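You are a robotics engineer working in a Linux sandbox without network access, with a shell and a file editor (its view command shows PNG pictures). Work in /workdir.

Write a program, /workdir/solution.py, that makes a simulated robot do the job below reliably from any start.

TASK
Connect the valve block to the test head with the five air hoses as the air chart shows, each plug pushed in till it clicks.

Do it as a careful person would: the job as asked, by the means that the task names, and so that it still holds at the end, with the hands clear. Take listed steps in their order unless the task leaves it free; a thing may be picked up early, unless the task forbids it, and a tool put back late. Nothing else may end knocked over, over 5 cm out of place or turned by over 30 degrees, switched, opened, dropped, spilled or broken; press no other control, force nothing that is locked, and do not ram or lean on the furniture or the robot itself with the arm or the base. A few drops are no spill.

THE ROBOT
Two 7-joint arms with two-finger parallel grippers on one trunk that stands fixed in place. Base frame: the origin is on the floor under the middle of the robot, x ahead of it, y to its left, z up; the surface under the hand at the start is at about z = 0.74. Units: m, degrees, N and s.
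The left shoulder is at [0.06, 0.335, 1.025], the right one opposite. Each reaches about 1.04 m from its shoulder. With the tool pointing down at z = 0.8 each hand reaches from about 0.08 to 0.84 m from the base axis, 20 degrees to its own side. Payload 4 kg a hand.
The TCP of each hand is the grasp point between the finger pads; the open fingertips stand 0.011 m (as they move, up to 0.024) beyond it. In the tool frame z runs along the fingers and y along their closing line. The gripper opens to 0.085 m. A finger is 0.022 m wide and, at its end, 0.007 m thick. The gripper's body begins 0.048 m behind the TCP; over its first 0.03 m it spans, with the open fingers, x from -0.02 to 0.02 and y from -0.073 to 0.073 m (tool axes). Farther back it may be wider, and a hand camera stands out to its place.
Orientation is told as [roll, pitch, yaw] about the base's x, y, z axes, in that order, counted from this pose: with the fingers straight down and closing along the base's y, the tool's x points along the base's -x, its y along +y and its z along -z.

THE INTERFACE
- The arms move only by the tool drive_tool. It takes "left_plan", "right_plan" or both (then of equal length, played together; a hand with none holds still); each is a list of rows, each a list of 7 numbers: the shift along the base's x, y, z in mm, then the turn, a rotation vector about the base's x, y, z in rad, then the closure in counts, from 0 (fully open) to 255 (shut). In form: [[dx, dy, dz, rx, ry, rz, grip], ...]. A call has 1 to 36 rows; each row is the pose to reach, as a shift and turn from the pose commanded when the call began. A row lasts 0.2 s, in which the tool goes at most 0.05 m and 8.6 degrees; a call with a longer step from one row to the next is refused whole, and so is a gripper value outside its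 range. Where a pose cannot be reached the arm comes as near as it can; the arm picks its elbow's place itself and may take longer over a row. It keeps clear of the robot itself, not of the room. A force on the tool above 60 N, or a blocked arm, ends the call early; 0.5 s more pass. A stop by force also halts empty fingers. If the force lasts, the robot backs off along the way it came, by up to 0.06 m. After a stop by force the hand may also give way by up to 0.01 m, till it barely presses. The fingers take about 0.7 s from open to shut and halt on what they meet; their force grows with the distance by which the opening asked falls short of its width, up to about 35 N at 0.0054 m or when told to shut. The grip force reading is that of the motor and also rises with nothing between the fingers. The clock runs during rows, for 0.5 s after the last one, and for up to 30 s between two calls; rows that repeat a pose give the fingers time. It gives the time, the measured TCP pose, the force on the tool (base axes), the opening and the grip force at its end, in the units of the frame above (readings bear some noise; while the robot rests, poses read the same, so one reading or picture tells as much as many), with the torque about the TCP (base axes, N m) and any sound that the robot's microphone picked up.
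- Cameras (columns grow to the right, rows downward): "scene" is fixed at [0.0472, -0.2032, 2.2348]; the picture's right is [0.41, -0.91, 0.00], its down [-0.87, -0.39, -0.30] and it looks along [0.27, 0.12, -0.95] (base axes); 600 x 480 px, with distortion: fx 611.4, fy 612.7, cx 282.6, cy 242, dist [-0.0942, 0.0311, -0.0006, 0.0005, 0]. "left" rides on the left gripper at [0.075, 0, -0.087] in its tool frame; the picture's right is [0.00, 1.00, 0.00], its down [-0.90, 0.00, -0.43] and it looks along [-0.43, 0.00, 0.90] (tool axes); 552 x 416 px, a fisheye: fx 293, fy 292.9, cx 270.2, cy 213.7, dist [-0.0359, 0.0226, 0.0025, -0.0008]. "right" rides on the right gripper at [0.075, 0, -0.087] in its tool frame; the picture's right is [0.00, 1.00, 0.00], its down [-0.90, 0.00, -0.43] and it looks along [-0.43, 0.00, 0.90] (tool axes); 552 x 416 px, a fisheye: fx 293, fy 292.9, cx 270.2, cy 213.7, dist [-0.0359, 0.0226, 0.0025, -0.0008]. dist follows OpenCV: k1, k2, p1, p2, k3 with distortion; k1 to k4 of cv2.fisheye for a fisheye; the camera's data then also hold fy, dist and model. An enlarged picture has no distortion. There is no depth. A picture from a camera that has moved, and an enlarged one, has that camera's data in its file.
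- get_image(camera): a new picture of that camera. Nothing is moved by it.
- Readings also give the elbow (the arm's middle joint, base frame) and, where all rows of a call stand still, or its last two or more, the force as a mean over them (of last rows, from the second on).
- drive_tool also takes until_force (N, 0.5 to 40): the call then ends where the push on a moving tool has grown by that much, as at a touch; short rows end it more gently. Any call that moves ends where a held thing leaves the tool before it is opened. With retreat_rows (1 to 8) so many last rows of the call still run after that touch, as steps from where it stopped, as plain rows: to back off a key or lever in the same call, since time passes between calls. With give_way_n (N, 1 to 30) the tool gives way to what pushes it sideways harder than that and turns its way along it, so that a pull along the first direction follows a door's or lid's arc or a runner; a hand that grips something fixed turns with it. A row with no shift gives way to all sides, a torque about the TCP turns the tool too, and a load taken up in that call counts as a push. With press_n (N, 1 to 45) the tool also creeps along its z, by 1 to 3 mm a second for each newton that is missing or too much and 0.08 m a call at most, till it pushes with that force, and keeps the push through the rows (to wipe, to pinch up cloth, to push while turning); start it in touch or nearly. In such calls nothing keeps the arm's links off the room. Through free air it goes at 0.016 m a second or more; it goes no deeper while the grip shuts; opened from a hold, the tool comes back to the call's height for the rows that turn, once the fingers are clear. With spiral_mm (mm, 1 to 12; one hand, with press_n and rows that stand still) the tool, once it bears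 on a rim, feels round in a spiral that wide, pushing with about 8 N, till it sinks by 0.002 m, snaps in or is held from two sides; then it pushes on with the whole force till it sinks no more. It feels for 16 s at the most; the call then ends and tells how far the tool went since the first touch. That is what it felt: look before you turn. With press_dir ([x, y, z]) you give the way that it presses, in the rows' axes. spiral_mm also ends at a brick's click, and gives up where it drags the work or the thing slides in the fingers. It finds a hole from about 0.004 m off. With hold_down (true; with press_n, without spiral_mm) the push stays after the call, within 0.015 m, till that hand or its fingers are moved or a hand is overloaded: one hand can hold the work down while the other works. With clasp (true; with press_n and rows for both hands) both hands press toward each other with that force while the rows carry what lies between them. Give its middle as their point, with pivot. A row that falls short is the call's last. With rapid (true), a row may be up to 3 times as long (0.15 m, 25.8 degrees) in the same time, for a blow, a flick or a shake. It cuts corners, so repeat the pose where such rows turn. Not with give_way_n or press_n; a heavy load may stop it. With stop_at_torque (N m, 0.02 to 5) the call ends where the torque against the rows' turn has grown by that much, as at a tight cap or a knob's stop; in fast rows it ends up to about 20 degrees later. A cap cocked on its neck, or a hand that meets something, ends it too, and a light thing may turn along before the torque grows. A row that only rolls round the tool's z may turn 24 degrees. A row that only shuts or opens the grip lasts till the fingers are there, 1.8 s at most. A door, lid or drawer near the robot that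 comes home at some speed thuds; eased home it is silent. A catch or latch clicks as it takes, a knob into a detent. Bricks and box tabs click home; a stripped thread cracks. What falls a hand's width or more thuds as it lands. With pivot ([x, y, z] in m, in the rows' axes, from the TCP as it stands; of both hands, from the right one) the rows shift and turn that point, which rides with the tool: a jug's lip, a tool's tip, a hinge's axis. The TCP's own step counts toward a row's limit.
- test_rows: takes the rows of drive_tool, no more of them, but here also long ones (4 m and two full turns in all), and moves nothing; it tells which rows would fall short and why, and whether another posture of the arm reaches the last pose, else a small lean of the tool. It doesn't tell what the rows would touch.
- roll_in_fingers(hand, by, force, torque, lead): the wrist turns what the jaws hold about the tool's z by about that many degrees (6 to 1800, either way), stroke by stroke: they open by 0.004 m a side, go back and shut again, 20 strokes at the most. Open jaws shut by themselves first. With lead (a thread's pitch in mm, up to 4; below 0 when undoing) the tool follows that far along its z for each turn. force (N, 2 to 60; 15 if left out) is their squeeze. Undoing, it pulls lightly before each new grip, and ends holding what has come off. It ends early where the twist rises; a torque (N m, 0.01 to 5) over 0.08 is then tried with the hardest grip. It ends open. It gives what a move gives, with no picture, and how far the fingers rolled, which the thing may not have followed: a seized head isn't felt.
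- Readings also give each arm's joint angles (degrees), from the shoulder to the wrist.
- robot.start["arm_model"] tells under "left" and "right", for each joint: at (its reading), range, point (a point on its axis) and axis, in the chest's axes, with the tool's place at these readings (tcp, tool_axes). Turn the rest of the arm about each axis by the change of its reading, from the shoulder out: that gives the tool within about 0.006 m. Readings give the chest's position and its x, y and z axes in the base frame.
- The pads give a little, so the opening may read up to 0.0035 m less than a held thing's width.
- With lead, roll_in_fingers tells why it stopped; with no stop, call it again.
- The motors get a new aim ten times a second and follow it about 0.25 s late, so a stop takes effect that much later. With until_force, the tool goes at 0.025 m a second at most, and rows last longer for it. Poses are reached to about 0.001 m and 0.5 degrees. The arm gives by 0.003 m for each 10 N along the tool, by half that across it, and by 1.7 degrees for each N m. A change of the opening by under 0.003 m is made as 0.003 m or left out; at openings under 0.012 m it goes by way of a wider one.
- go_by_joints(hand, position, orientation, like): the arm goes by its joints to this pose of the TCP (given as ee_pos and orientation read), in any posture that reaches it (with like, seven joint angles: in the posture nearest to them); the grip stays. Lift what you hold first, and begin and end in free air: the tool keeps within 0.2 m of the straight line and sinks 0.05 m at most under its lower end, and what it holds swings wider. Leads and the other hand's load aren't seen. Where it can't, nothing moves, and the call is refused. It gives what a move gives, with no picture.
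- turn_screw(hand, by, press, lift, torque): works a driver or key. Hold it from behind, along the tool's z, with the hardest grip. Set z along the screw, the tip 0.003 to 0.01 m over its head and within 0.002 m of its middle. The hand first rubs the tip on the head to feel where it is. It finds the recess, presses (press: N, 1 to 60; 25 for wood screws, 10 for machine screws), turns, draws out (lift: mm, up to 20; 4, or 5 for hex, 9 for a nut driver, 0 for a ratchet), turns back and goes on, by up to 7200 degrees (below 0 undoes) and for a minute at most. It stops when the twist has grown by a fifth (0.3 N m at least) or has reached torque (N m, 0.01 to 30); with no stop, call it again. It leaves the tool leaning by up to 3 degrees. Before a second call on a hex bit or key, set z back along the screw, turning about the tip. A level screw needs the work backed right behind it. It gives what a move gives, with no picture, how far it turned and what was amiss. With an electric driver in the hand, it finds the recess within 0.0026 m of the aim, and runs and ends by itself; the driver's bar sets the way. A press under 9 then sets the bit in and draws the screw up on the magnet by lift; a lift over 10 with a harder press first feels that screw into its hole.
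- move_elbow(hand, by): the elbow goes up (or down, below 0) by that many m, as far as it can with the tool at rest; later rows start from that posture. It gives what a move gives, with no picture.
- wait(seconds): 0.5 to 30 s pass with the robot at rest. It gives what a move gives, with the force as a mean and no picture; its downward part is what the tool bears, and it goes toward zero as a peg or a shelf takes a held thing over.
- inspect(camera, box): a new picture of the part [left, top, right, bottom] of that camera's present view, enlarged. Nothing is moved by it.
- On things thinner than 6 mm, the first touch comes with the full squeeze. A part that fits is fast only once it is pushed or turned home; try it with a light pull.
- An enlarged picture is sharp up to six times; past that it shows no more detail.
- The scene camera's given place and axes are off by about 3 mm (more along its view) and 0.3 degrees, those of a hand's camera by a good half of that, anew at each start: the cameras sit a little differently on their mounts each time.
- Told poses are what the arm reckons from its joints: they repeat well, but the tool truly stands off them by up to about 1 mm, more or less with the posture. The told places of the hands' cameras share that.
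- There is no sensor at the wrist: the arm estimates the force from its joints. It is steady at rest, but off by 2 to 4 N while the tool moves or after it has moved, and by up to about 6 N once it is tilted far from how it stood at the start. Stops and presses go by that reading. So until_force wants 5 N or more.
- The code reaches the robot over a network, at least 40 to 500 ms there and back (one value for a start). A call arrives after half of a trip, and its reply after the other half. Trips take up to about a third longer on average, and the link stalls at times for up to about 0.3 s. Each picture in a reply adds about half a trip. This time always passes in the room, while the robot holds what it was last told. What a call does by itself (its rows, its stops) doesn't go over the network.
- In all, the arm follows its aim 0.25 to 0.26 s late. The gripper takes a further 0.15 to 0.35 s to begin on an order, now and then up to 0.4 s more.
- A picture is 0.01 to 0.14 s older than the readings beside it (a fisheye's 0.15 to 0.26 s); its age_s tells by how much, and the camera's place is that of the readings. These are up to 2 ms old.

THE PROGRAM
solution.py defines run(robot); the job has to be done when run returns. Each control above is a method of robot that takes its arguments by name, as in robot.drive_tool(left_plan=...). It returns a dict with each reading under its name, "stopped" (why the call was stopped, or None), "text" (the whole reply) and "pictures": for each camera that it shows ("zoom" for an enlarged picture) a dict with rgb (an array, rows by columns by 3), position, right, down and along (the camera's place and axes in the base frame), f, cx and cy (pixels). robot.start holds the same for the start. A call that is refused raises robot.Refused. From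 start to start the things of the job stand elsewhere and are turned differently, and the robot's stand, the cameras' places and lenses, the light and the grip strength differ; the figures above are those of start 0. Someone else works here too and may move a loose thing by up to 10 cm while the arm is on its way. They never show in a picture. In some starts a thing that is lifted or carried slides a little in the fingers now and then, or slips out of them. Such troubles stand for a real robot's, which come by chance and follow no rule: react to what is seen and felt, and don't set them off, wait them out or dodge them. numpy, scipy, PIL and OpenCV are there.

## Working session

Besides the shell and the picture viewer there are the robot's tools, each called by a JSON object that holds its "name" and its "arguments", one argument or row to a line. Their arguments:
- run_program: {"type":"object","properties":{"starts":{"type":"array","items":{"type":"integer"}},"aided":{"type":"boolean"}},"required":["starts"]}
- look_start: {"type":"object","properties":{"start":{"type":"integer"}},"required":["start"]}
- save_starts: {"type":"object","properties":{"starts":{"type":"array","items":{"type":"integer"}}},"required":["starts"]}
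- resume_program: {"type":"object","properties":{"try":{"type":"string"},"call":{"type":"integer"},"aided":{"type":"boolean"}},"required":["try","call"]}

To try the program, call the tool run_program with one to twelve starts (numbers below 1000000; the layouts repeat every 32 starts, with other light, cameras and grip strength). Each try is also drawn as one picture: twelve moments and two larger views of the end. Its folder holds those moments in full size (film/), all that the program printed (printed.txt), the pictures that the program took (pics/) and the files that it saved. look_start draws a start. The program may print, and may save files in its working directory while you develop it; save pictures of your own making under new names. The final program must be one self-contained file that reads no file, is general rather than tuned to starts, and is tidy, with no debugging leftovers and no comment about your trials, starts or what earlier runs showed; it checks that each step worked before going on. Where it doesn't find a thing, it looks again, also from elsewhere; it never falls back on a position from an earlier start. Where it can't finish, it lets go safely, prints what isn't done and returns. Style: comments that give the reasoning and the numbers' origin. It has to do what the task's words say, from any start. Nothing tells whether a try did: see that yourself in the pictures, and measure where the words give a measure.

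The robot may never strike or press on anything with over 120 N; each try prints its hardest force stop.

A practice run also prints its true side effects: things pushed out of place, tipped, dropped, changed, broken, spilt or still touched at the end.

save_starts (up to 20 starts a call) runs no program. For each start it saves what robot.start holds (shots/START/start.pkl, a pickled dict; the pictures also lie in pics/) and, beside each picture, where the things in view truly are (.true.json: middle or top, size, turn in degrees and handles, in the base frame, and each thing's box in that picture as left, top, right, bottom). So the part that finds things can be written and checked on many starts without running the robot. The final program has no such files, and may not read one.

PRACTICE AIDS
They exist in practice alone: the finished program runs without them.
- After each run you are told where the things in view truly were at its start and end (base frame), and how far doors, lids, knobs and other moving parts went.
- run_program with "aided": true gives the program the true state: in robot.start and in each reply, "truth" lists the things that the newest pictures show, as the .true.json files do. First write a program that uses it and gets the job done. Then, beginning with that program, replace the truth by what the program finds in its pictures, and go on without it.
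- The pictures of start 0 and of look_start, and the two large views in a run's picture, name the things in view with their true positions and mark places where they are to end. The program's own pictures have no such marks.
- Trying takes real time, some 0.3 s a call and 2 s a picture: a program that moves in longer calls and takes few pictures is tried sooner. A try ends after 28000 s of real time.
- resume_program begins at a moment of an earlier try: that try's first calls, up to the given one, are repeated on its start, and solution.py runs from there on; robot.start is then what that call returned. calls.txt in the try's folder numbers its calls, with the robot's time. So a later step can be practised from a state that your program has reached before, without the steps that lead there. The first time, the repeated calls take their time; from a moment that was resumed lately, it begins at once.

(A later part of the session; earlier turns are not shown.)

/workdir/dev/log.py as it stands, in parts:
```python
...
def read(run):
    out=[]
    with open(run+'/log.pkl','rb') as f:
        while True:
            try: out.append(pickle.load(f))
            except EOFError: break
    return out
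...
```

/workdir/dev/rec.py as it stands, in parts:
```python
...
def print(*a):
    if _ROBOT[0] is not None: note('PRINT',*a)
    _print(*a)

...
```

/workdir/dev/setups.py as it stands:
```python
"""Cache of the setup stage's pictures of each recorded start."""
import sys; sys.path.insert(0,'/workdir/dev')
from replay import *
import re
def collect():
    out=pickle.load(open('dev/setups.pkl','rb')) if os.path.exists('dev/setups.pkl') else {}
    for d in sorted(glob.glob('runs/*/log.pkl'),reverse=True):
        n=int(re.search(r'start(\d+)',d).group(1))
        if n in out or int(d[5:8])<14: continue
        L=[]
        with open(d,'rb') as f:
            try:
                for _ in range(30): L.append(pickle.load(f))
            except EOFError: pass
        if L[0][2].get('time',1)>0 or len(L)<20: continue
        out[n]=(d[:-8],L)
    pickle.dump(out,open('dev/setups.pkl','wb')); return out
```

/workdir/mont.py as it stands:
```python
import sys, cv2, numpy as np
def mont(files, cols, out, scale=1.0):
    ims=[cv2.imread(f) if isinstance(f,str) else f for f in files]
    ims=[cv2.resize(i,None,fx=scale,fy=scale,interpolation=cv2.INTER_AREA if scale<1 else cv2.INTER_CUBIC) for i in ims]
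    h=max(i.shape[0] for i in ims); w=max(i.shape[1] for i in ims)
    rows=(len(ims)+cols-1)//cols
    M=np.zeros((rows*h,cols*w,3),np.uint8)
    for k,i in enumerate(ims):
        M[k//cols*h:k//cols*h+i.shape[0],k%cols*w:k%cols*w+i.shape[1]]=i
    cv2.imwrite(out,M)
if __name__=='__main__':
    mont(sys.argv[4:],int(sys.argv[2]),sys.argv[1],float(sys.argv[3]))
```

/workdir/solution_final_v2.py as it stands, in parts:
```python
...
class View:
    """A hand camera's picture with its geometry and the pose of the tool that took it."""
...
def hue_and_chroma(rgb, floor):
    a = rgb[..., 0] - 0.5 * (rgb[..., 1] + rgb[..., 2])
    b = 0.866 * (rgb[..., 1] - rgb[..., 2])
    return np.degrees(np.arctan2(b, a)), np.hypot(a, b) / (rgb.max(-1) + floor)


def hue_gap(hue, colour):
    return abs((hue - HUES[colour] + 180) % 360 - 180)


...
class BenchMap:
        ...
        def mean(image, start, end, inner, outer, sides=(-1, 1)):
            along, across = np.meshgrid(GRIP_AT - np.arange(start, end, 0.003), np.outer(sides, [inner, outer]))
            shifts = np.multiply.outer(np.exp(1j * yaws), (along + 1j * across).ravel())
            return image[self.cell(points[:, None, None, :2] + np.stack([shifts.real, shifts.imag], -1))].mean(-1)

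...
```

{"name": "run_program", "arguments": {
  "starts": [400,403,406,409,412,415,418,421,424,427,430,433]
}}

```text
start 400: the program ran to its end; ended at 461 s after 181 calls; force stops 0; side effects: none; picture: runs/062_start400/film.png
truly, at the start (base frame, m): blue air hose middle [0.363, -0.122, 0.744]; blue hose plug middle [0.348, 0.163, 0.748], turned -177.0 degrees; blue hose plug middle [0.378, -0.406, 0.748], turned 3.0 degrees; red air hose middle [0.384, -0.057, 0.744]; red hose plug middle [0.358, 0.227, 0.748], turned -175.0 degrees; red hose plug middle [0.41, -0.34, 0.748], turned 5.0 degrees; green air hose middle [0.506, -0.229, 0.748]; green hose plug middle [0.438, 0.046, 0.748], turned -162.0 degrees; green hose plug middle [0.585, -0.501, 0.748], turned 19.0 degrees; yellow air hose middle [0.478, -0.087, 0.745]; yellow hose plug middle [0.463, 0.195, 0.748], turned 175.0 degrees; yellow hose plug middle [0.523, -0.366, 0.748], turned 7.0 degrees; white air hose middle [0.503, -0.161, 0.746]; white hose plug middle [0.553, 0.119, 0.748], turned 178.0 degrees; white hose plug middle [0.443, -0.439, 0.748], turned -9.0 degrees; air chart middle [0.853, 0.188, 0.873], turned -85.0 degrees
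truly, at the end (base frame, m): blue air hose middle [0.479, -0.112, 0.767]; blue hose plug middle [0.62, -0.02, 0.792], turned 90.0 degrees; blue hose plug middle [0.62, -0.208, 0.792], turned 90.0 degrees; red air hose middle [0.488, -0.095, 0.773]; red hose plug middle [0.62, 0.052, 0.792], turned 90.0 degrees; red hose plug middle [0.62, -0.244, 0.792], turned 90.0 degrees; green air hose middle [0.479, -0.19, 0.769]; green hose plug middle [0.62, -0.092, 0.792], turned -90.0 degrees; green hose plug middle [0.62, -0.28, 0.792], turned -90.0 degrees; yellow air hose middle [0.497, -0.16, 0.766]; yellow hose plug middle [0.62, 0.016, 0.792], turned 90.0 degrees; yellow hose plug middle [0.62, -0.316, 0.792], turned 90.0 degrees; white air hose middle [0.492, -0.193, 0.768]; white hose plug middle [0.62, -0.056, 0.792], turned 90.0 degrees; white hose plug middle [0.62, -0.352, 0.792], turned 90.0 degrees; air chart middle [0.853, 0.188, 0.873], turned -85.0 degrees
All five hoses are connected as the chart shows.

start 403: the program ran to its end; ended at 455 s after 207 calls; force stops 0; side effects: none; picture: runs/062_start403/film.png
truly, at the start (base frame, m): blue air hose middle [0.336, 0.061, 0.744]; blue hose plug middle [0.387, 0.341, 0.748], turned 170.0 degrees; blue hose plug middle [0.286, -0.22, 0.748], turned -10.0 degrees; red air hose middle [0.461, -0.145, 0.746]; red hose plug middle [0.518, 0.129, 0.748], turned 180.0 degrees; red hose plug middle [0.373, -0.415, 0.748], turned -12.0 degrees; green air hose middle [0.496, -0.074, 0.747]; green hose plug middle [0.486, 0.211, 0.748], turned -174.0 degrees; green hose plug middle [0.5, -0.359, 0.748], turned 0.0 degrees; yellow air hose middle [0.399, -0.121, 0.745]; yellow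 hose plug middle [0.384, 0.163, 0.748], turned -175.0 degrees; yellow hose plug middle [0.418, -0.405, 0.748], turned 6.0 degrees; white air hose middle [0.463, -0.06, 0.744]; white hose plug middle [0.424, 0.221, 0.748], turned -179.0 degrees; white hose plug middle [0.534, -0.335, 0.748], turned 14.0 degrees; air chart middle [0.726, 0.263, 0.873], turned -72.0 degrees
truly, at the end (base frame, m): blue air hose middle [0.385, -0.04, 0.765]; blue hose plug middle [0.52, 0.08, 0.792], turned 90.0 degrees; blue hose plug middle [0.52, -0.108, 0.792], turned 91.0 degrees; red air hose middle [0.396, -0.024, 0.771]; red hose plug middle [0.52, 0.152, 0.792], turned 90.0 degrees; red hose plug middle [0.52, -0.144, 0.792], turned 91.0 degrees; green air hose middle [0.38, -0.084, 0.771]; green hose plug middle [0.52, 0.008, 0.792], turned 90.0 degrees; green hose plug middle [0.52, -0.18, 0.792], turned 90.0 degrees; yellow air hose middle [0.397, -0.049, 0.765]; yellow hose plug middle [0.52, 0.116, 0.792], turned 90.0 degrees; yellow hose plug middle [0.52, -0.216, 0.792], turned 90.0 degrees; white air hose middle [0.393, -0.084, 0.766]; white hose plug middle [0.52, 0.044, 0.792], turned 90.0 degrees; white hose plug middle [0.52, -0.252, 0.792], turned 89.0 degrees; air chart middle [0.726, 0.263, 0.873], turned -72.0 degrees
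All five hoses are connected as the chart shows.

start 406: the program ran to its end; ended at 500 s after 231 calls; force stops 0; side effects: none; picture: runs/062_start406/film.png
truly, at the start (base frame, m): blue air hose middle [0.258, -0.022, 0.744]; blue hose plug middle [0.254, 0.263, 0.748], turned -179.0 degrees; blue hose plug middle [0.262, -0.307, 0.748], turned 1.0 degrees; red air hose middle [0.446, 0.044, 0.748]; red hose plug middle [0.365, 0.317, 0.748], turned -163.0 degrees; red hose plug middle [0.506, -0.234, 0.748], turned 8.0 degrees; green air hose middle [0.407, 0.05, 0.744]; green hose plug middle [0.47, 0.327, 0.748], turned 172.0 degrees; green hose plug middle [0.35, -0.228, 0.748], turned -7.0 degrees; yellow air hose middle [0.522, -0.098, 0.744]; yellow hose plug middle [0.506, 0.186, 0.748], turned -177.0 degrees; yellow hose plug middle [0.538, -0.383, 0.748], turned 3.0 degrees; white air hose middle [0.476, -0.071, 0.744]; white hose plug middle [0.466, 0.212, 0.748], turned -171.0 degrees; white hose plug middle [0.477, -0.355, 0.748], turned 6.0 degrees; air chart middle [0.721, 0.194, 0.873], turned -84.0 degrees
truly, at the end (base frame, m): blue air hose middle [0.384, -0.033, 0.764]; blue hose plug middle [0.52, 0.08, 0.792], turned 90.0 degrees; blue hose plug middle [0.52, -0.108, 0.792], turned 90.0 degrees; red air hose middle [0.395, -0.021, 0.771]; red hose plug middle [0.52, 0.152, 0.792], turned 91.0 degrees; red hose plug middle [0.52, -0.144, 0.792], turned 90.0 degrees; green air hose middle [0.392, -0.061, 0.77]; green hose plug middle [0.52, 0.008, 0.792], turned 89.0 degrees; green hose plug middle [0.52, -0.18, 0.792], turned 90.0 degrees; yellow air hose middle [0.397, -0.06, 0.77]; yellow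 hose plug middle [0.52, 0.116, 0.792], turned -90.0 degrees; yellow hose plug middle [0.52, -0.216, 0.792], turned -89.0 degrees; white air hose middle [0.398, -0.072, 0.767]; white hose plug middle [0.52, 0.044, 0.792], turned 90.0 degrees; white hose plug middle [0.52, -0.251, 0.792], turned 88.0 degrees; air chart middle [0.721, 0.194, 0.873], turned -84.0 degrees
Trying again: the right fingers shut on 18.5 mm
Trying again: the right fingers shut on 18.5 mm
All five hoses are connected as the chart shows.

start 409: the program ran to its end; ended at 361 s after 170 calls; force stops 0; side effects: none; picture: runs/062_start409/film.png
truly, at the start (base frame, m): blue air hose middle [0.319, -0.195, 0.744]; blue hose plug middle [0.333, 0.089, 0.748], turned 177.0 degrees; blue hose plug middle [0.305, -0.48, 0.748], turned -3.0 degrees; red air hose middle [0.501, -0.276, 0.745]; red hose plug middle [0.529, 0.007, 0.748], turned 168.0 degrees; red hose plug middle [0.485, -0.56, 0.748], turned -3.0 degrees; green air hose middle [0.383, -0.122, 0.744]; green hose plug middle [0.38, 0.163, 0.748], turned -179.0 degrees; green hose plug middle [0.386, -0.407, 0.748], turned 1.0 degrees; yellow air hose middle [0.553, -0.065, 0.747]; yellow hose plug middle [0.53, 0.214, 0.748], turned -164.0 degrees; yellow hose plug middle [0.516, -0.345, 0.748], turned -10.0 degrees; white air hose middle [0.547, -0.171, 0.744]; white hose plug middle [0.5, 0.108, 0.748], turned -178.0 degrees; white hose plug middle [0.577, -0.452, 0.748], turned -3.0 degrees; air chart middle [0.729, 0.2, 0.873], turned -74.0 degrees
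truly, at the end (base frame, m): blue air hose middle [0.428, -0.112, 0.768]; blue hose plug middle [0.57, -0.02, 0.792], turned 90.0 degrees; blue hose plug middle [0.57, -0.208, 0.792], turned 90.0 degrees; red air hose middle [0.441, -0.1, 0.765]; red hose plug middle [0.57, 0.052, 0.792], turned 90.0 degrees; red hose plug middle [0.57, -0.244, 0.792], turned 90.0 degrees; green air hose middle [0.429, -0.183, 0.768]; green hose plug middle [0.57, -0.092, 0.792], turned 90.0 degrees; green hose plug middle [0.57, -0.28, 0.792], turned 90.0 degrees; yellow air hose middle [0.446, -0.148, 0.768]; yellow hose plug middle [0.57, 0.016, 0.792], turned 90.0 degrees; yellow hose plug middle [0.57, -0.316, 0.792], turned 90.0 degrees; white air hose middle [0.44, -0.203, 0.768]; white hose plug middle [0.57, -0.056, 0.792], turned 90.0 degrees; white hose plug middle [0.57, -0.352, 0.792], turned 90.0 degrees; air chart middle [0.729, 0.2, 0.873], turned -74.0 degrees
All five hoses are connected as the chart shows.

start 412: the program ran to its end; ended at 396 s after 192 calls; force stops 0; side effects: none; picture: runs/062_start412/film.png
truly, at the start (base frame, m): blue air hose middle [0.306, 0.004, 0.744]; blue hose plug middle [0.31, 0.289, 0.748], turned 179.0 degrees; blue hose plug middle [0.301, -0.281, 0.748], turned -1.0 degrees; red air hose middle [0.364, 0.074, 0.744]; red hose plug middle [0.352, 0.359, 0.748], turned -178.0 degrees; red hose plug middle [0.377, -0.211, 0.748], turned 3.0 degrees; green air hose middle [0.397, 0.012, 0.744]; green hose plug middle [0.38, 0.296, 0.748], turned -177.0 degrees; green hose plug middle [0.415, -0.273, 0.748], turned 3.0 degrees; yellow air hose middle [0.544, 0.139, 0.746]; yellow hose plug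 middle [0.541, 0.423, 0.748], turned -178.0 degrees; yellow hose plug middle [0.529, -0.145, 0.748], turned -7.0 degrees; white air hose middle [0.524, 0.059, 0.744]; white hose plug middle [0.556, 0.342, 0.748], turned 178.0 degrees; white hose plug middle [0.496, -0.224, 0.748], turned -6.0 degrees
truly, at the end (base frame, m): blue air hose middle [0.428, 0.036, 0.768]; blue hose plug middle [0.57, 0.13, 0.792], turned 90.0 degrees; blue hose plug middle [0.57, -0.058, 0.792], turned 90.0 degrees; red air hose middle [0.44, 0.054, 0.767]; red hose plug middle [0.57, 0.202, 0.792], turned 90.0 degrees; red hose plug middle [0.57, -0.094, 0.792], turned 90.0 degrees; green air hose middle [0.428, -0.032, 0.769]; green hose plug middle [0.57, 0.058, 0.792], turned 90.0 degrees; green hose plug middle [0.57, -0.13, 0.792], turned 90.0 degrees; yellow air hose middle [0.447, 0.0, 0.765]; yellow hose plug middle [0.57, 0.166, 0.792], turned 90.0 degrees; yellow hose plug middle [0.57, -0.166, 0.792], turned 90.0 degrees; white air hose middle [0.44, -0.053, 0.765]; white hose plug middle [0.57, 0.094, 0.792], turned 90.0 degrees; white hose plug middle [0.57, -0.202, 0.792], turned 90.0 degrees; air chart middle [0.765, 0.265, 0.873], turned -92.0 degrees
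Trying again: stopped in row 4 (left hand): the force on the tool changed by as much as was asked; the commanded pose now lies on the row's line, as far along as the tool got
All five hoses are connected as the chart shows.

start 415: the program ran to its end; ended at 352 s after 171 calls; force stops 0; side effects: none; picture: runs/062_start415/film.png
truly, at the start (base frame, m): blue air hose middle [0.284, 0.022, 0.744]; blue hose plug middle [0.309, 0.306, 0.748], turned 175.0 degrees; blue hose plug middle [0.26, -0.262, 0.748], turned -5.0 degrees; red air hose middle [0.303, -0.085, 0.744]; red hose plug middle [0.323, 0.199, 0.748], turned 176.0 degrees; red hose plug middle [0.282, -0.369, 0.748], turned -4.0 degrees; green air hose middle [0.355, -0.072, 0.744]; green hose plug middle [0.361, 0.213, 0.748], turned 179.0 degrees; green hose plug middle [0.349, -0.357, 0.748], turned -1.0 degrees; yellow air hose middle [0.501, -0.13, 0.745]; yellow hose plug middle [0.452, 0.15, 0.748], turned -164.0 degrees; yellow hose plug middle [0.538, -0.413, 0.748], turned 8.0 degrees; white air hose middle [0.466, 0.06, 0.744]; white hose plug middle [0.51, 0.342, 0.748], turned 171.0 degrees; white hose plug middle [0.424, -0.221, 0.748], turned -9.0 degrees; air chart middle [0.779, 0.276, 0.873], turned -87.0 degrees
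truly, at the end (base frame, m): blue air hose middle [0.379, -0.015, 0.767]; blue hose plug middle [0.52, 0.08, 0.792], turned 90.0 degrees; blue hose plug middle [0.52, -0.108, 0.792], turned 90.0 degrees; red air hose middle [0.388, 0.005, 0.773]; red hose plug middle [0.52, 0.152, 0.792], turned 90.0 degrees; red hose plug middle [0.52, -0.144, 0.792], turned 90.0 degrees; green air hose middle [0.379, -0.084, 0.766]; green hose plug middle [0.52, 0.008, 0.792], turned 90.0 degrees; green hose plug middle [0.52, -0.18, 0.792], turned 90.0 degrees; yellow air hose middle [0.397, -0.05, 0.765]; yellow hose plug middle [0.52, 0.116, 0.792], turned 90.0 degrees; yellow hose plug middle [0.52, -0.216, 0.792], turned 90.0 degrees; white air hose middle [0.39, -0.104, 0.765]; white hose plug middle [0.52, 0.044, 0.792], turned 90.0 degrees; white hose plug middle [0.52, -0.252, 0.792], turned 90.0 degrees
Trying again: stopped in row 4 (right hand): the force on the tool changed by as much as was asked; the commanded pose now lies on the row's line, as far along as the tool got
All five hoses are connected as the chart shows.

start 418: the program ran to its end; ended at 415 s after 187 calls; force stops 0; side effects: none; picture: runs/062_start418/film.png
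truly, at the start (base frame, m): blue air hose middle [0.365, -0.106, 0.744]; blue hose plug middle [0.365, 0.179, 0.748], turned 180.0 degrees; blue hose plug middle [0.364, -0.391, 0.748], turned 0.0 degrees; red air hose middle [0.515, -0.025, 0.744]; red hose plug middle [0.516, 0.26, 0.748], turned -177.0 degrees; red hose plug middle [0.516, -0.31, 0.748], turned 0.0 degrees; green air hose middle [0.455, -0.172, 0.744]; green hose plug middle [0.458, 0.113, 0.748], turned 179.0 degrees; green hose plug middle [0.453, -0.457, 0.748], turned -1.0 degrees; yellow air hose middle [0.55, -0.104, 0.745]; yellow hose plug middle [0.484, 0.172, 0.748], turned -158.0 degrees; yellow hose plug middle [0.596, -0.385, 0.748], turned 9.0 degrees; white air hose middle [0.606, -0.171, 0.744]; white hose plug middle [0.576, 0.112, 0.748], turned -174.0 degrees; white hose plug middle [0.636, -0.455, 0.748], turned 6.0 degrees
truly, at the end (base frame, m): blue air hose middle [0.478, -0.062, 0.771]; blue hose plug middle [0.62, 0.03, 0.792], turned 90.0 degrees; blue hose plug middle [0.62, -0.158, 0.792], turned 90.0 degrees; red air hose middle [0.496, -0.07, 0.766]; red hose plug middle [0.62, 0.102, 0.792], turned 91.0 degrees; red hose plug middle [0.62, -0.194, 0.792], turned 90.0 degrees; green air hose middle [0.482, -0.11, 0.768]; green hose plug middle [0.62, -0.042, 0.792], turned 89.0 degrees; green hose plug middle [0.62, -0.23, 0.792], turned 90.0 degrees; yellow air hose middle [0.497, -0.105, 0.769]; yellow hose plug middle [0.62, 0.066, 0.792], turned 90.0 degrees; yellow hose plug middle [0.62, -0.266, 0.792], turned 90.0 degrees; white air hose middle [0.497, -0.132, 0.764]; white hose plug middle [0.62, -0.005, 0.792], turned 89.0 degrees; white hose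 plug middle [0.62, -0.302, 0.792], turned 90.0 degrees; air chart middle [0.844, 0.229, 0.873], turned -85.0 degrees
Trying again: the right fingers shut on 0.0 mm
Trying again: stopped in row 4 (left hand): the held thing left the tool; the commanded pose is now the measured one
All five hoses are connected as the chart shows.

start 421: the program ran to its end; ended at 366 s after 170 calls; force stops 0; side effects: none; picture: runs/062_start421/film.png
truly, at the start (base frame, m): blue air hose middle [0.275, 0.024, 0.744]; blue hose plug middle [0.298, 0.308, 0.748], turned 175.0 degrees; blue hose plug middle [0.251, -0.26, 0.748], turned -5.0 degrees; red air hose middle [0.345, -0.128, 0.744]; red hose plug middle [0.3, 0.154, 0.748], turned -171.0 degrees; red hose plug middle [0.39, -0.409, 0.748], turned 9.0 degrees; green air hose middle [0.429, 0.02, 0.745]; green hose plug middle [0.378, 0.3, 0.748], turned -171.0 degrees; green hose plug middle [0.474, -0.261, 0.748], turned 5.0 degrees; yellow air hose middle [0.445, 0.006, 0.746]; yellow hose plug middle [0.475, 0.288, 0.748], turned 180.0 degrees; yellow hose plug middle [0.387, -0.273, 0.748], turned -13.0 degrees; white air hose middle [0.435, -0.103, 0.745]; white hose plug middle [0.386, 0.17, 0.749], turned -154.0 degrees; white hose plug middle [0.426, -0.385, 0.748], turned 1.0 degrees; air chart middle [0.698, 0.331, 0.873], turned -76.0 degrees
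truly, at the end (base frame, m): blue air hose middle [0.378, -0.014, 0.768]; blue hose plug middle [0.52, 0.08, 0.792], turned 90.0 degrees; blue hose plug middle [0.52, -0.108, 0.792], turned 90.0 degrees; red air hose middle [0.388, 0.005, 0.774]; red hose plug middle [0.52, 0.152, 0.792], turned 90.0 degrees; red hose plug middle [0.52, -0.144, 0.792], turned 90.0 degrees; green air hose middle [0.383, -0.071, 0.765]; green hose plug middle [0.52, 0.008, 0.792], turned 89.0 degrees; green hose plug middle [0.52, -0.18, 0.792], turned 90.0 degrees; yellow air hose middle [0.395, -0.049, 0.769]; yellow hose plug middle [0.52, 0.116, 0.792], turned 90.0 degrees; yellow hose plug middle [0.52, -0.216, 0.792], turned 90.0 degrees; white air hose middle [0.39, -0.106, 0.767]; white hose plug middle [0.52, 0.044, 0.792], turned 90.0 degrees; white hose plug middle [0.52, -0.252, 0.792], turned 90.0 degrees; air chart middle [0.698, 0.331, 0.873], turned -76.0 degrees
All five hoses are connected as the chart shows.

start 424: the program ran to its end; ended at 352 s after 171 calls; force stops 0; side effects: none; picture: runs/062_start424/film.png
truly, at the start (base frame, m): blue air hose middle [0.348, -0.012, 0.745]; blue hose plug middle [0.372, 0.272, 0.748], turned 175.0 degrees; blue hose plug middle [0.315, -0.295, 0.748], turned -7.0 degrees; red air hose middle [0.335, -0.088, 0.744]; red hose plug middle [0.317, 0.196, 0.748], turned -178.0 degrees; red hose plug middle [0.351, -0.372, 0.748], turned -2.0 degrees; green air hose middle [0.48, -0.032, 0.744]; green hose plug middle [0.535, 0.248, 0.748], turned 169.0 degrees; green hose plug middle [0.425, -0.312, 0.748], turned -11.0 degrees; yellow air hose middle [0.559, -0.03, 0.744]; yellow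 hose plug middle [0.59, 0.253, 0.748], turned 174.0 degrees; yellow hose plug middle [0.527, -0.314, 0.748], turned -6.0 degrees; white air hose middle [0.485, -0.15, 0.744]; white hose plug middle [0.548, 0.128, 0.748], turned 167.0 degrees; white hose plug middle [0.421, -0.427, 0.748], turned -13.0 degrees
truly, at the end (base frame, m): blue air hose middle [0.429, -0.062, 0.767]; blue hose plug middle [0.57, 0.03, 0.792], turned 90.0 degrees; blue hose plug middle [0.57, -0.158, 0.792], turned 90.0 degrees; red air hose middle [0.438, -0.045, 0.772]; red hose plug middle [0.57, 0.102, 0.792], turned 90.0 degrees; red hose plug middle [0.57, -0.194, 0.792], turned 90.0 degrees; green air hose middle [0.429, -0.137, 0.766]; green hose plug middle [0.57, -0.042, 0.792], turned 90.0 degrees; green hose plug middle [0.57, -0.23, 0.792], turned 90.0 degrees; yellow air hose middle [0.447, -0.1, 0.765]; yellow hose plug middle [0.57, 0.066, 0.792], turned 90.0 degrees; yellow hose plug middle [0.57, -0.266, 0.792], turned 90.0 degrees; white air hose middle [0.44, -0.152, 0.765]; white hose plug middle [0.57, -0.006, 0.792], turned 90.0 degrees; white hose plug middle [0.57, -0.302, 0.792], turned 90.0 degrees
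All five hoses are connected as the chart shows.

start 427: the program ran to its end; ended at 461 s after 211 calls; force stops 0; side effects: none; picture: runs/062_start427/film.png
truly, at the start (base frame, m): blue air hose middle [0.372, -0.19, 0.746]; blue hose plug middle [0.526, 0.027, 0.749], turned 122.0 degrees; blue hose plug middle [0.333, -0.462, 0.748], turned 1.0 degrees; red air hose middle [0.337, -0.061, 0.744]; red hose plug middle [0.31, 0.222, 0.748], turned -180.0 degrees; red hose plug middle [0.367, -0.345, 0.748], turned 4.0 degrees; green air hose middle [0.383, -0.174, 0.744]; green hose plug middle [0.395, 0.11, 0.748], turned 178.0 degrees; green hose plug middle [0.372, -0.459, 0.748], turned -2.0 degrees; yellow air hose middle [0.545, -0.077, 0.744]; yellow hose plug middle [0.571, 0.207, 0.748], turned 175.0 degrees; yellow hose plug middle [0.523, -0.361, 0.748], turned -4.0 degrees; white air hose middle [0.524, -0.175, 0.744]; white hose plug middle [0.549, 0.109, 0.748], turned 176.0 degrees; white hose plug middle [0.498, -0.459, 0.748], turned -4.0 degrees
truly, at the end (base frame, m): blue air hose middle [0.43, -0.115, 0.768]; blue hose plug middle [0.57, -0.02, 0.792], turned 89.0 degrees; blue hose plug middle [0.57, -0.208, 0.792], turned 91.0 degrees; red air hose middle [0.438, -0.095, 0.775]; red hose plug middle [0.57, 0.052, 0.792], turned 90.0 degrees; red hose plug middle [0.57, -0.244, 0.792], turned 90.0 degrees; green air hose middle [0.428, -0.184, 0.768]; green hose plug middle [0.57, -0.092, 0.792], turned 89.0 degrees; green hose plug middle [0.57, -0.28, 0.792], turned 90.0 degrees; yellow air hose middle [0.447, -0.15, 0.765]; yellow hose plug middle [0.57, 0.016, 0.792], turned 90.0 degrees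; yellow hose plug middle [0.57, -0.316, 0.792], turned 90.0 degrees; white air hose middle [0.44, -0.204, 0.765]; white hose plug middle [0.57, -0.056, 0.792], turned 90.0 degrees; white hose plug middle [0.57, -0.352, 0.792], turned 90.0 degrees; air chart middle [0.795, 0.202, 0.873], turned -71.0 degrees
Trying again: the right fingers shut on 0.0 mm
Trying again: stopped in row 3 (right hand): the force on the tool changed by as much as was asked; the commanded pose now lies on the row's line, as far along as the tool got
Trying again: the blue plug has shifted too far in the right hand
Trying again: stopped in row 27 (right hand): the force on the tool changed by as much as was asked; the commanded pose now lies on the row's line, as far along as the tool got
All five hoses are connected as the chart shows.

start 430: the program ran to its end; ended at 428 s after 181 calls; force stops 0; side effects: none; picture: runs/062_start430/film.png
truly, at the start (base frame, m): blue air hose middle [0.435, 0.091, 0.746]; blue hose plug middle [0.477, 0.372, 0.748], turned 173.0 degrees; blue hose plug middle [0.353, -0.179, 0.748], turned -24.0 degrees; red air hose middle [0.389, 0.01, 0.744]; red hose plug middle [0.378, 0.293, 0.748], turned 176.0 degrees; red hose plug middle [0.418, -0.272, 0.748], turned 1.0 degrees; green air hose middle [0.535, 0.096, 0.744]; green hose plug middle [0.601, 0.374, 0.748], turned 167.0 degrees; green hose plug middle [0.469, -0.181, 0.748], turned -13.0 degrees; yellow air hose middle [0.606, -0.069, 0.744]; yellow hose plug middle [0.607, 0.216, 0.748], turned 179.0 degrees; yellow hose plug middle [0.606, -0.354, 0.748], turned 0.0 degrees; white air hose middle [0.576, 0.007, 0.744]; white hose plug middle [0.601, 0.291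, 0.748], turned 174.0 degrees; white hose plug middle [0.55, -0.277, 0.748], turned -5.0 degrees
truly, at the end (base frame, m): blue air hose middle [0.479, 0.038, 0.767]; blue hose plug middle [0.62, 0.13, 0.792], turned 90.0 degrees; blue hose plug middle [0.62, -0.058, 0.792], turned 90.0 degrees; red air hose middle [0.489, 0.055, 0.772]; red hose plug middle [0.62, 0.202, 0.792], turned 90.0 degrees; red hose plug middle [0.62, -0.094, 0.792], turned 90.0 degrees; green air hose middle [0.479, -0.036, 0.767]; green hose plug middle [0.62, 0.058, 0.792], turned 90.0 degrees; green hose plug middle [0.62, -0.13, 0.792], turned 90.0 degrees; yellow air hose middle [0.496, 0.0, 0.766]; yellow hose plug middle [0.62, 0.166, 0.791], turned 91.0 degrees; yellow hose plug middle [0.62, -0.166, 0.792], turned 90.0 degrees; white air hose middle [0.491, -0.053, 0.764]; white hose plug middle [0.62, 0.094, 0.792], turned 90.0 degrees; white hose plug middle [0.62, -0.202, 0.792], turned 90.0 degrees; air chart middle [0.85, 0.231, 0.873], turned -97.0 degrees
All five hoses are connected as the chart shows.

start 433: the program ran to its end; ended at 1846 s after 1441 calls; force stops 0; side effects: none; picture: runs/062_start433/film.png
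truly, at the start (base frame, m): blue air hose middle [0.417, -0.196, 0.749]; blue hose plug middle [0.627, -0.033, 0.748], turned 110.0 degrees; blue hose plug middle [0.342, -0.445, 0.748], turned 8.0 degrees; red air hose middle [0.269, -0.041, 0.744]; red hose plug middle [0.29, 0.243, 0.748], turned 175.0 degrees; red hose plug middle [0.254, -0.326, 0.748], turned -4.0 degrees; green air hose middle [0.33, 0.033, 0.744]; green hose plug middle [0.315, 0.318, 0.748], turned -178.0 degrees; green hose plug middle [0.364, -0.249, 0.748], turned 12.0 degrees; yellow air hose middle [0.418, 0.037, 0.744]; yellow hose plug middle [0.367, 0.317, 0.748], turned -170.0 degrees; yellow hose plug middle [0.468, -0.244, 0.748], turned 10.0 degrees; white air hose middle [0.483, -0.103, 0.744]; white hose plug middle [0.471, 0.182, 0.748], turned -178.0 degrees; white hose plug middle [0.495, -0.388, 0.748], turned 2.0 degrees; air chart middle [0.764, 0.323, 0.873], turned -103.0 degrees
truly, at the end (base frame, m): blue air hose middle [0.417, -0.196, 0.749]; blue hose plug middle [0.627, -0.033, 0.748], turned 110.0 degrees; blue hose plug middle [0.342, -0.445, 0.748], turned 8.0 degrees; red air hose middle [0.269, -0.041, 0.744]; red hose plug middle [0.29, 0.243, 0.748], turned 175.0 degrees; red hose plug middle [0.254, -0.326, 0.748], turned -4.0 degrees; green air hose middle [0.33, 0.033, 0.744]; green hose plug middle [0.315, 0.318, 0.748], turned -178.0 degrees; green hose plug middle [0.364, -0.249, 0.748], turned 12.0 degrees; yellow air hose middle [0.418, 0.037, 0.744]; yellow hose plug middle [0.367, 0.317, 0.748], turned -170.0 degrees; yellow hose plug middle [0.468, -0.244, 0.748], turned 10.0 degrees; white air hose middle [0.483, -0.103, 0.744];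 white hose plug middle [0.471, 0.182, 0.748], turned -178.0 degrees; white hose plug middle [0.495, -0.388, 0.748], turned 2.0 degrees
 air chart could not be read
Trying again: the air chart could not be read
Trying again: the air chart could not be read
Trying again: the air chart could not be read
Trying again: the air chart could not be read
Trying again: the air chart could not be read
Trying again: the air chart could not be read
Trying again: the air chart could not be read
Trying again: the air chart could not be read
Trying again: the air chart could not be read
Trying again: the air chart could not be read
Trying again: the air chart could not be read
Trying again: the air chart could not be read
Trying again: the air chart could not be read
Trying again: the air chart could not be read
Trying again: the air chart could not be read
Trying again: the air chart could not be read
Trying again: the air chart could not be read
Trying again: the air chart could not be read
Trying again: the air chart could not be read
Trying again: the air chart could not be read
Trying again: the air chart could not be read
Trying again: the air chart could not be read
Trying again: the air chart could not be read
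Trying again: the air chart could not be read
Trying again: the air chart could not be read
Trying again: the air chart could not be read
Trying again: the air chart could not be read
Trying again: the air chart could not be read
Trying again: the air chart could not be read
Trying again: the air chart could not be read
Trying again: the air chart could not be read
Trying again: the air chart could not be read
Trying again: the air chart could not be read
Trying again: the air chart could not be read
Trying again: the air chart could not be read
Trying again: the air chart could not be read
Trying again: the air chart could not be read
Trying again: the air chart could not be read
Trying again: the air chart could not be read
Trying again: the air chart could not be read
Trying again: the air chart could not be read
Trying again: the air chart could not be read
Trying again: the air chart could not be read
Trying again: the air chart could not be read
Trying again: the air chart could not be read
Trying again: the air chart could not be read
Trying again: the air chart could not be read
Trying again: the air chart could not be read
Trying again: the air chart could not be read
Trying again: the air chart could not be read
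Trying again: the air chart could not be read
Trying again: the air chart could not be read
Not done: the ports and the chart could not be made out; no hose is connected.
```

```bash
cd /workdir && head -40 runs/062_start433/calls.txt | cut -c1-160; ls runs/062_start433/pics | grep png | head -40; head -5 runs/062_start433/printed.txt
```

```text
1 1.5 s drive_tool
2 1.8 s get_image
3 2.5 s get_image
4 5.5 s drive_tool
5 5.8 s inspect
6 6.4 s inspect
7 8.7 s drive_tool
8 9.0 s inspect
9 9.7 s inspect
10 11.2 s drive_tool
11 13.5 s drive_tool
12 15.7 s drive_tool
13 16.0 s get_image
14 17.8 s drive_tool
15 18.1 s get_image
16 20.6 s drive_tool
17 20.9 s get_image
18 23.2 s drive_tool
19 23.5 s get_image
20 25.5 s drive_tool
21 25.8 s get_image
22 27.8 s drive_tool
23 28.1 s get_image
24 30.4 s drive_tool
25 32.5 s drive_tool
26 32.8 s get_image
27 33.4 s get_image
28 36.5 s drive_tool
29 36.8 s inspect
30 37.3 s inspect
31 39.6 s drive_tool
32 39.9 s inspect
33 40.5 s inspect
34 42.0 s drive_tool
35 44.2 s drive_tool
36 46.4 s drive_tool
37 46.7 s get_image
38 48.5 s drive_tool
39 48.8 s get_image
40 51.3 s drive_tool
000_left.png
000_right.png
000_scene.png
002_left.png
003_right.png
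006_zoom.png
007_zoom.png
009_zoom.png
010_zoom.png
015_left.png
018_left.png
020_left.png
023_right.png
025_left.png
027_right.png
031_left.png
032_right.png
035_zoom.png
036_zoom.png
038_zoom.png
039_zoom.png
044_left.png
047_left.png
049_left.png
052_right.png
054_left.png
056_right.png
060_left.png
061_right.png
064_zoom.png
065_zoom.png
067_zoom.png
068_zoom.png
073_left.png
076_left.png
078_left.png
081_right.png
083_left.png
085_right.png
089_left.png
Trying again: the air chart could not be read
Trying again: the air chart could not be read
Trying again: the air chart could not be read
Trying again: the air chart could not be read
Trying again: the air chart could not be read
```

```bash
cd /workdir && P=runs/062_start433/pics; python3 mont.py view/e433.png 3 0.9 $P/015_left.png $P/018_left.png $P/020_left.png $P/023_right.png $P/025_left.png $P/027_right.png
```

```text
(no output)
```

View /workdir/view/e433.png

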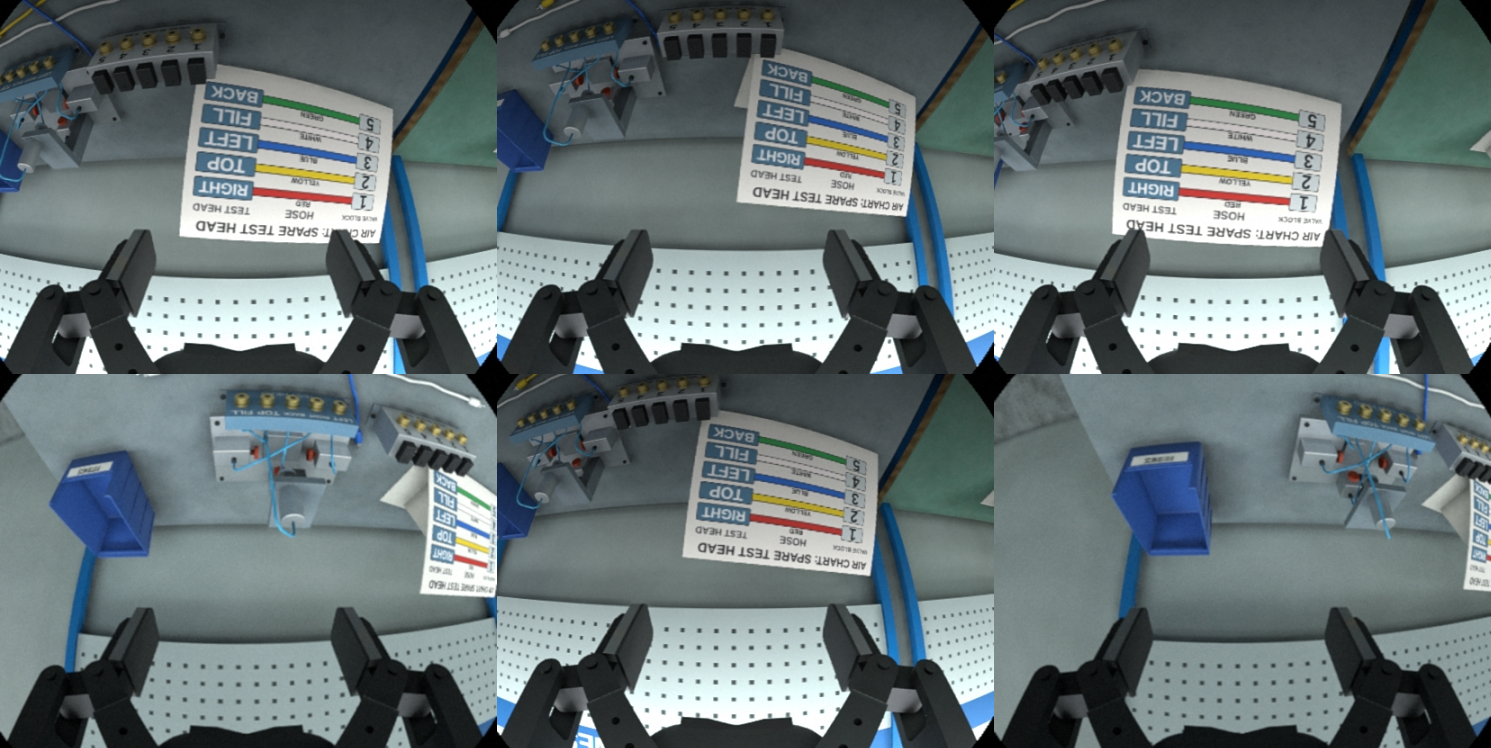

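```bash
cd /workdir && cat t48.py | head -80; cat runs/062_start433/pics/015_left.json; cat > t51.py <<'E'
exec(open('solution_final_v2.py').read())
import json
from PIL import Image
def load(p):
    d=json.load(open(p+'.json')); d['rgb']=np.array(Image.open(p+'.png').convert('RGB')); return d
P='runs/062_start433/pics/'
s=load(P+'000_left'); tint=np.median(s['rgb'][60:200,150:400],(0,1)); bal=tint/tint.mean(); print(bal)
for n in ('015_left','018_left','020_left','025_left'):
    v=View(load(P+n),balance=bal)
    hue,chroma=hue_and_chroma(v.rgb,15); grey=v.rgb.mean(-1)
    for colour in ('red','yellow','green'):
        labels,_=ndimage.label((chroma>0.35)&(hue_gap(hue,colour)<25))
        for number in np.flatnonzero(np.bincount(labels.ravel())[1:]>150)+1:
            patch=(labels==number).astype(np.uint8)
            rim=cv2.dilate(patch,np.ones((11,11)))>cv2.dilate(patch,np.ones((7,7)))
            print(n,colour,patch.sum(),np.argwhere(patch).mean(0).round(),np.median(grey[rim]).round(),np.percentile(grey,97).round(),np.median(grey).round())
E
python3 t51.py
```

```text
# setup stage, old against new code, with spoiled pictures
import sys,types; sys.path.insert(0,'dev')
from setups import *
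S=collect()
def load(folder):
    m={'note':lambda *a,**k:None}; exec(''.join(open(f).read() for f in sorted(glob.glob(folder+'/*.py'))),m); return types.SimpleNamespace(**m)
OLD,NEW=load('src_v9'),load('src')
SPOIL={'none':dict(),'blue':dict(g=[0.85,1,1.15]),'warm':dict(g=[1.15,1,0.85]),'green':dict(g=[0.88,1.08,0.88]),'dark':dict(g=[0.55]*3,noise=2),'bright':dict(g=[1.4]*3),'blur':dict(blur=1.0),'noise':dict(noise=5),'pale':dict(sat=0.75)}
def spoil(p,g=(1,1,1),blur=0,noise=0,sat=1):
    rgb=p['rgb'].astype(np.float32)
    if blur: rgb=cv2.GaussianBlur(rgb,(0,0),blur)
    m=rgb.mean(-1,keepdims=True); rgb=(m+sat*(rgb-m))*g+noise*np.random.randn(*rgb.shape)
    return dict(p,rgb=np.clip(rgb,0,255).astype(np.uint8))
def setup(M,L,opt):
    st=decode(L[0][2]); st['pictures']={h:spoil(st['pictures'][h],**opt) for h in HANDS}
    R=types.SimpleNamespace(start=st); A=M.Arms(R); res={}
    for h in HANDS:
        t=np.median(st['pictures'][h]['rgb'][60:200,150:400],(0,1)); A.balance[h]=t/t.mean()
        m=M.measure_mount(A.view(h,st['pictures'][h])); res['mount',h]=m
        if m is not None: A.mount[h]=m
    pics=[(n,kw,A.view(kw['camera'],spoil(list(decode(r)['pictures'].values())[0],**opt))) for n,kw,r,_ in L[1:] if n in('inspect','get_image')]
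    k=next(i for i,p in enumerate(pics) if p[0]=='inspect')
    found=[f for p in pics[k-2:k] for f in M.find_rows(p[2]) if f[0]>0.15]
    rows=[r for _,r in sorted(found,key=lambda f:-f[0])]; others=[r for r in rows if abs(r.middle[1]-rows[0].middle[1])>0.18]
    if not others: res['fail']='rough'; return res
    res['rough']=max(f[0] for f in found if f[1] is others[0])
    rough=dict(zip(HANDS,sorted([rows[0],others[0]],key=lambda r:-r.middle[1]))); labels={}
    for h in HANDS:
        V=[v for n,kw,v in pics if n=='inspect' and kw['camera']==h and kw['box'][2]-kw['box'][0]==280][:2]
        row=M.fit_row(rough[h],V)
        if row is None: res['fail']='row '+h; return res
        res[h]=np.r_[row.middle,row.yaw]; labels[h]=M.port_labels(row,V[0])
        face=V[0].sample((row.ports[:4]+row.ports[1:])[None]/2+COUPLER_LENGTH*row.inward); res['blue',h]=np.median(face[...,2]/face[...,0])
    j=[i for i,p in enumerate(pics) if p[0]=='inspect' and p[1]['box'][2]-p[1]['box'][0]!=280 and i>0 and pics[i-1][0]=='get_image']
    if not j: return res
    if M.find_bars(pics[j[0]-1][2]) is None: res['fail']='bars'; return res
    c=M.read_chart(pics[j[0]][2],labels)
    if c!=CHART: res['fail']='chart none' if c is None else 'chart WRONG'
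    return res
if __name__=='__main__':
  for name in sys.argv[2:]:
    keys=sorted(S)[::int(sys.argv[1])]; R={}
    for tag,M in (('old',OLD),('new',NEW)):
        if tag=='old' and name!='none': continue
        R[tag]=r={n:setup(M,S[n][1],SPOIL[name]) for n in keys}
        print(name,tag,'fails',{n:x['fail'] for n,x in r.items() if 'fail' in x},'nomount',sum(x['mount',h] is None for x in r.values() for h in HANDS),'rough min %.2f'%min(x.get('rough',9) for x in r.values()),
          'blue',[np.percentile([x['blue',h] for x in r.values() if ('blue',h) in x],[0,50,100]).round(2) for h in HANDS],flush=True)
    if name=='none':
        D=np.array([R['new'][n][h]-R['old'][n][h] for n in keys for h in HANDS if h in R['old'][n] and h in R['new'][n]])*1000
        print('diff mm mean',D.mean(0),'std',D.std(0),'max',abs(D).max(0))
{"position": [0.3461, 0.2095, 1.1193], "right": [-0.0012, 1.0, 0.0055], "down": [0.4183, -0.0045, 0.9083], "along": [0.9083, 0.0034, -0.4183], "f": 293.0, "cx": 270.2, "cy": 213.7, "fy": 292.9, "dist": [-0.0359, 0.0226, 0.0025, -0.0008], "model": "fisheye", "age_s": 0.221}[0.92307692 1.03296703 1.04395604]
015_left red 909 [217. 334.] 228.0 254.0 94.0
015_left yellow 210 [25. 16.] 62.0 254.0 94.0
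015_left yellow 1003 [ 84. 493.] 61.0 254.0 94.0
015_left yellow 939 [193. 337.] 207.0 254.0 94.0
015_left green 620 [120. 343.] 162.0 254.0 94.0
018_left red 677 [186. 384.] 195.0 247.0 88.0
018_left yellow 673 [ 82. 509.] 65.0 247.0 88.0
018_left yellow 686 [164. 387.] 179.0 247.0 88.0
018_left green 399 [101. 391.] 143.0 247.0 88.0
020_left red 1036 [218. 266.] 234.0 255.0 97.0
020_left yellow 939 [ 66. 452.] 56.0 255.0 97.0
020_left yellow 1080 [193. 269.] 214.0 255.0 97.0
020_left green 720 [119. 276.] 169.0 255.0 97.0
025_left red 765 [167. 331.] 190.0 249.0 94.0
025_left yellow 158 [ 8. 31.] 53.0 249.0 94.0
025_left yellow 627 [ 59. 471.] 53.0 249.0 94.0
025_left yellow 768 [145. 333.] 174.0 249.0 94.0
025_left green 438 [ 83. 338.] 142.0 249.0 94.0
```

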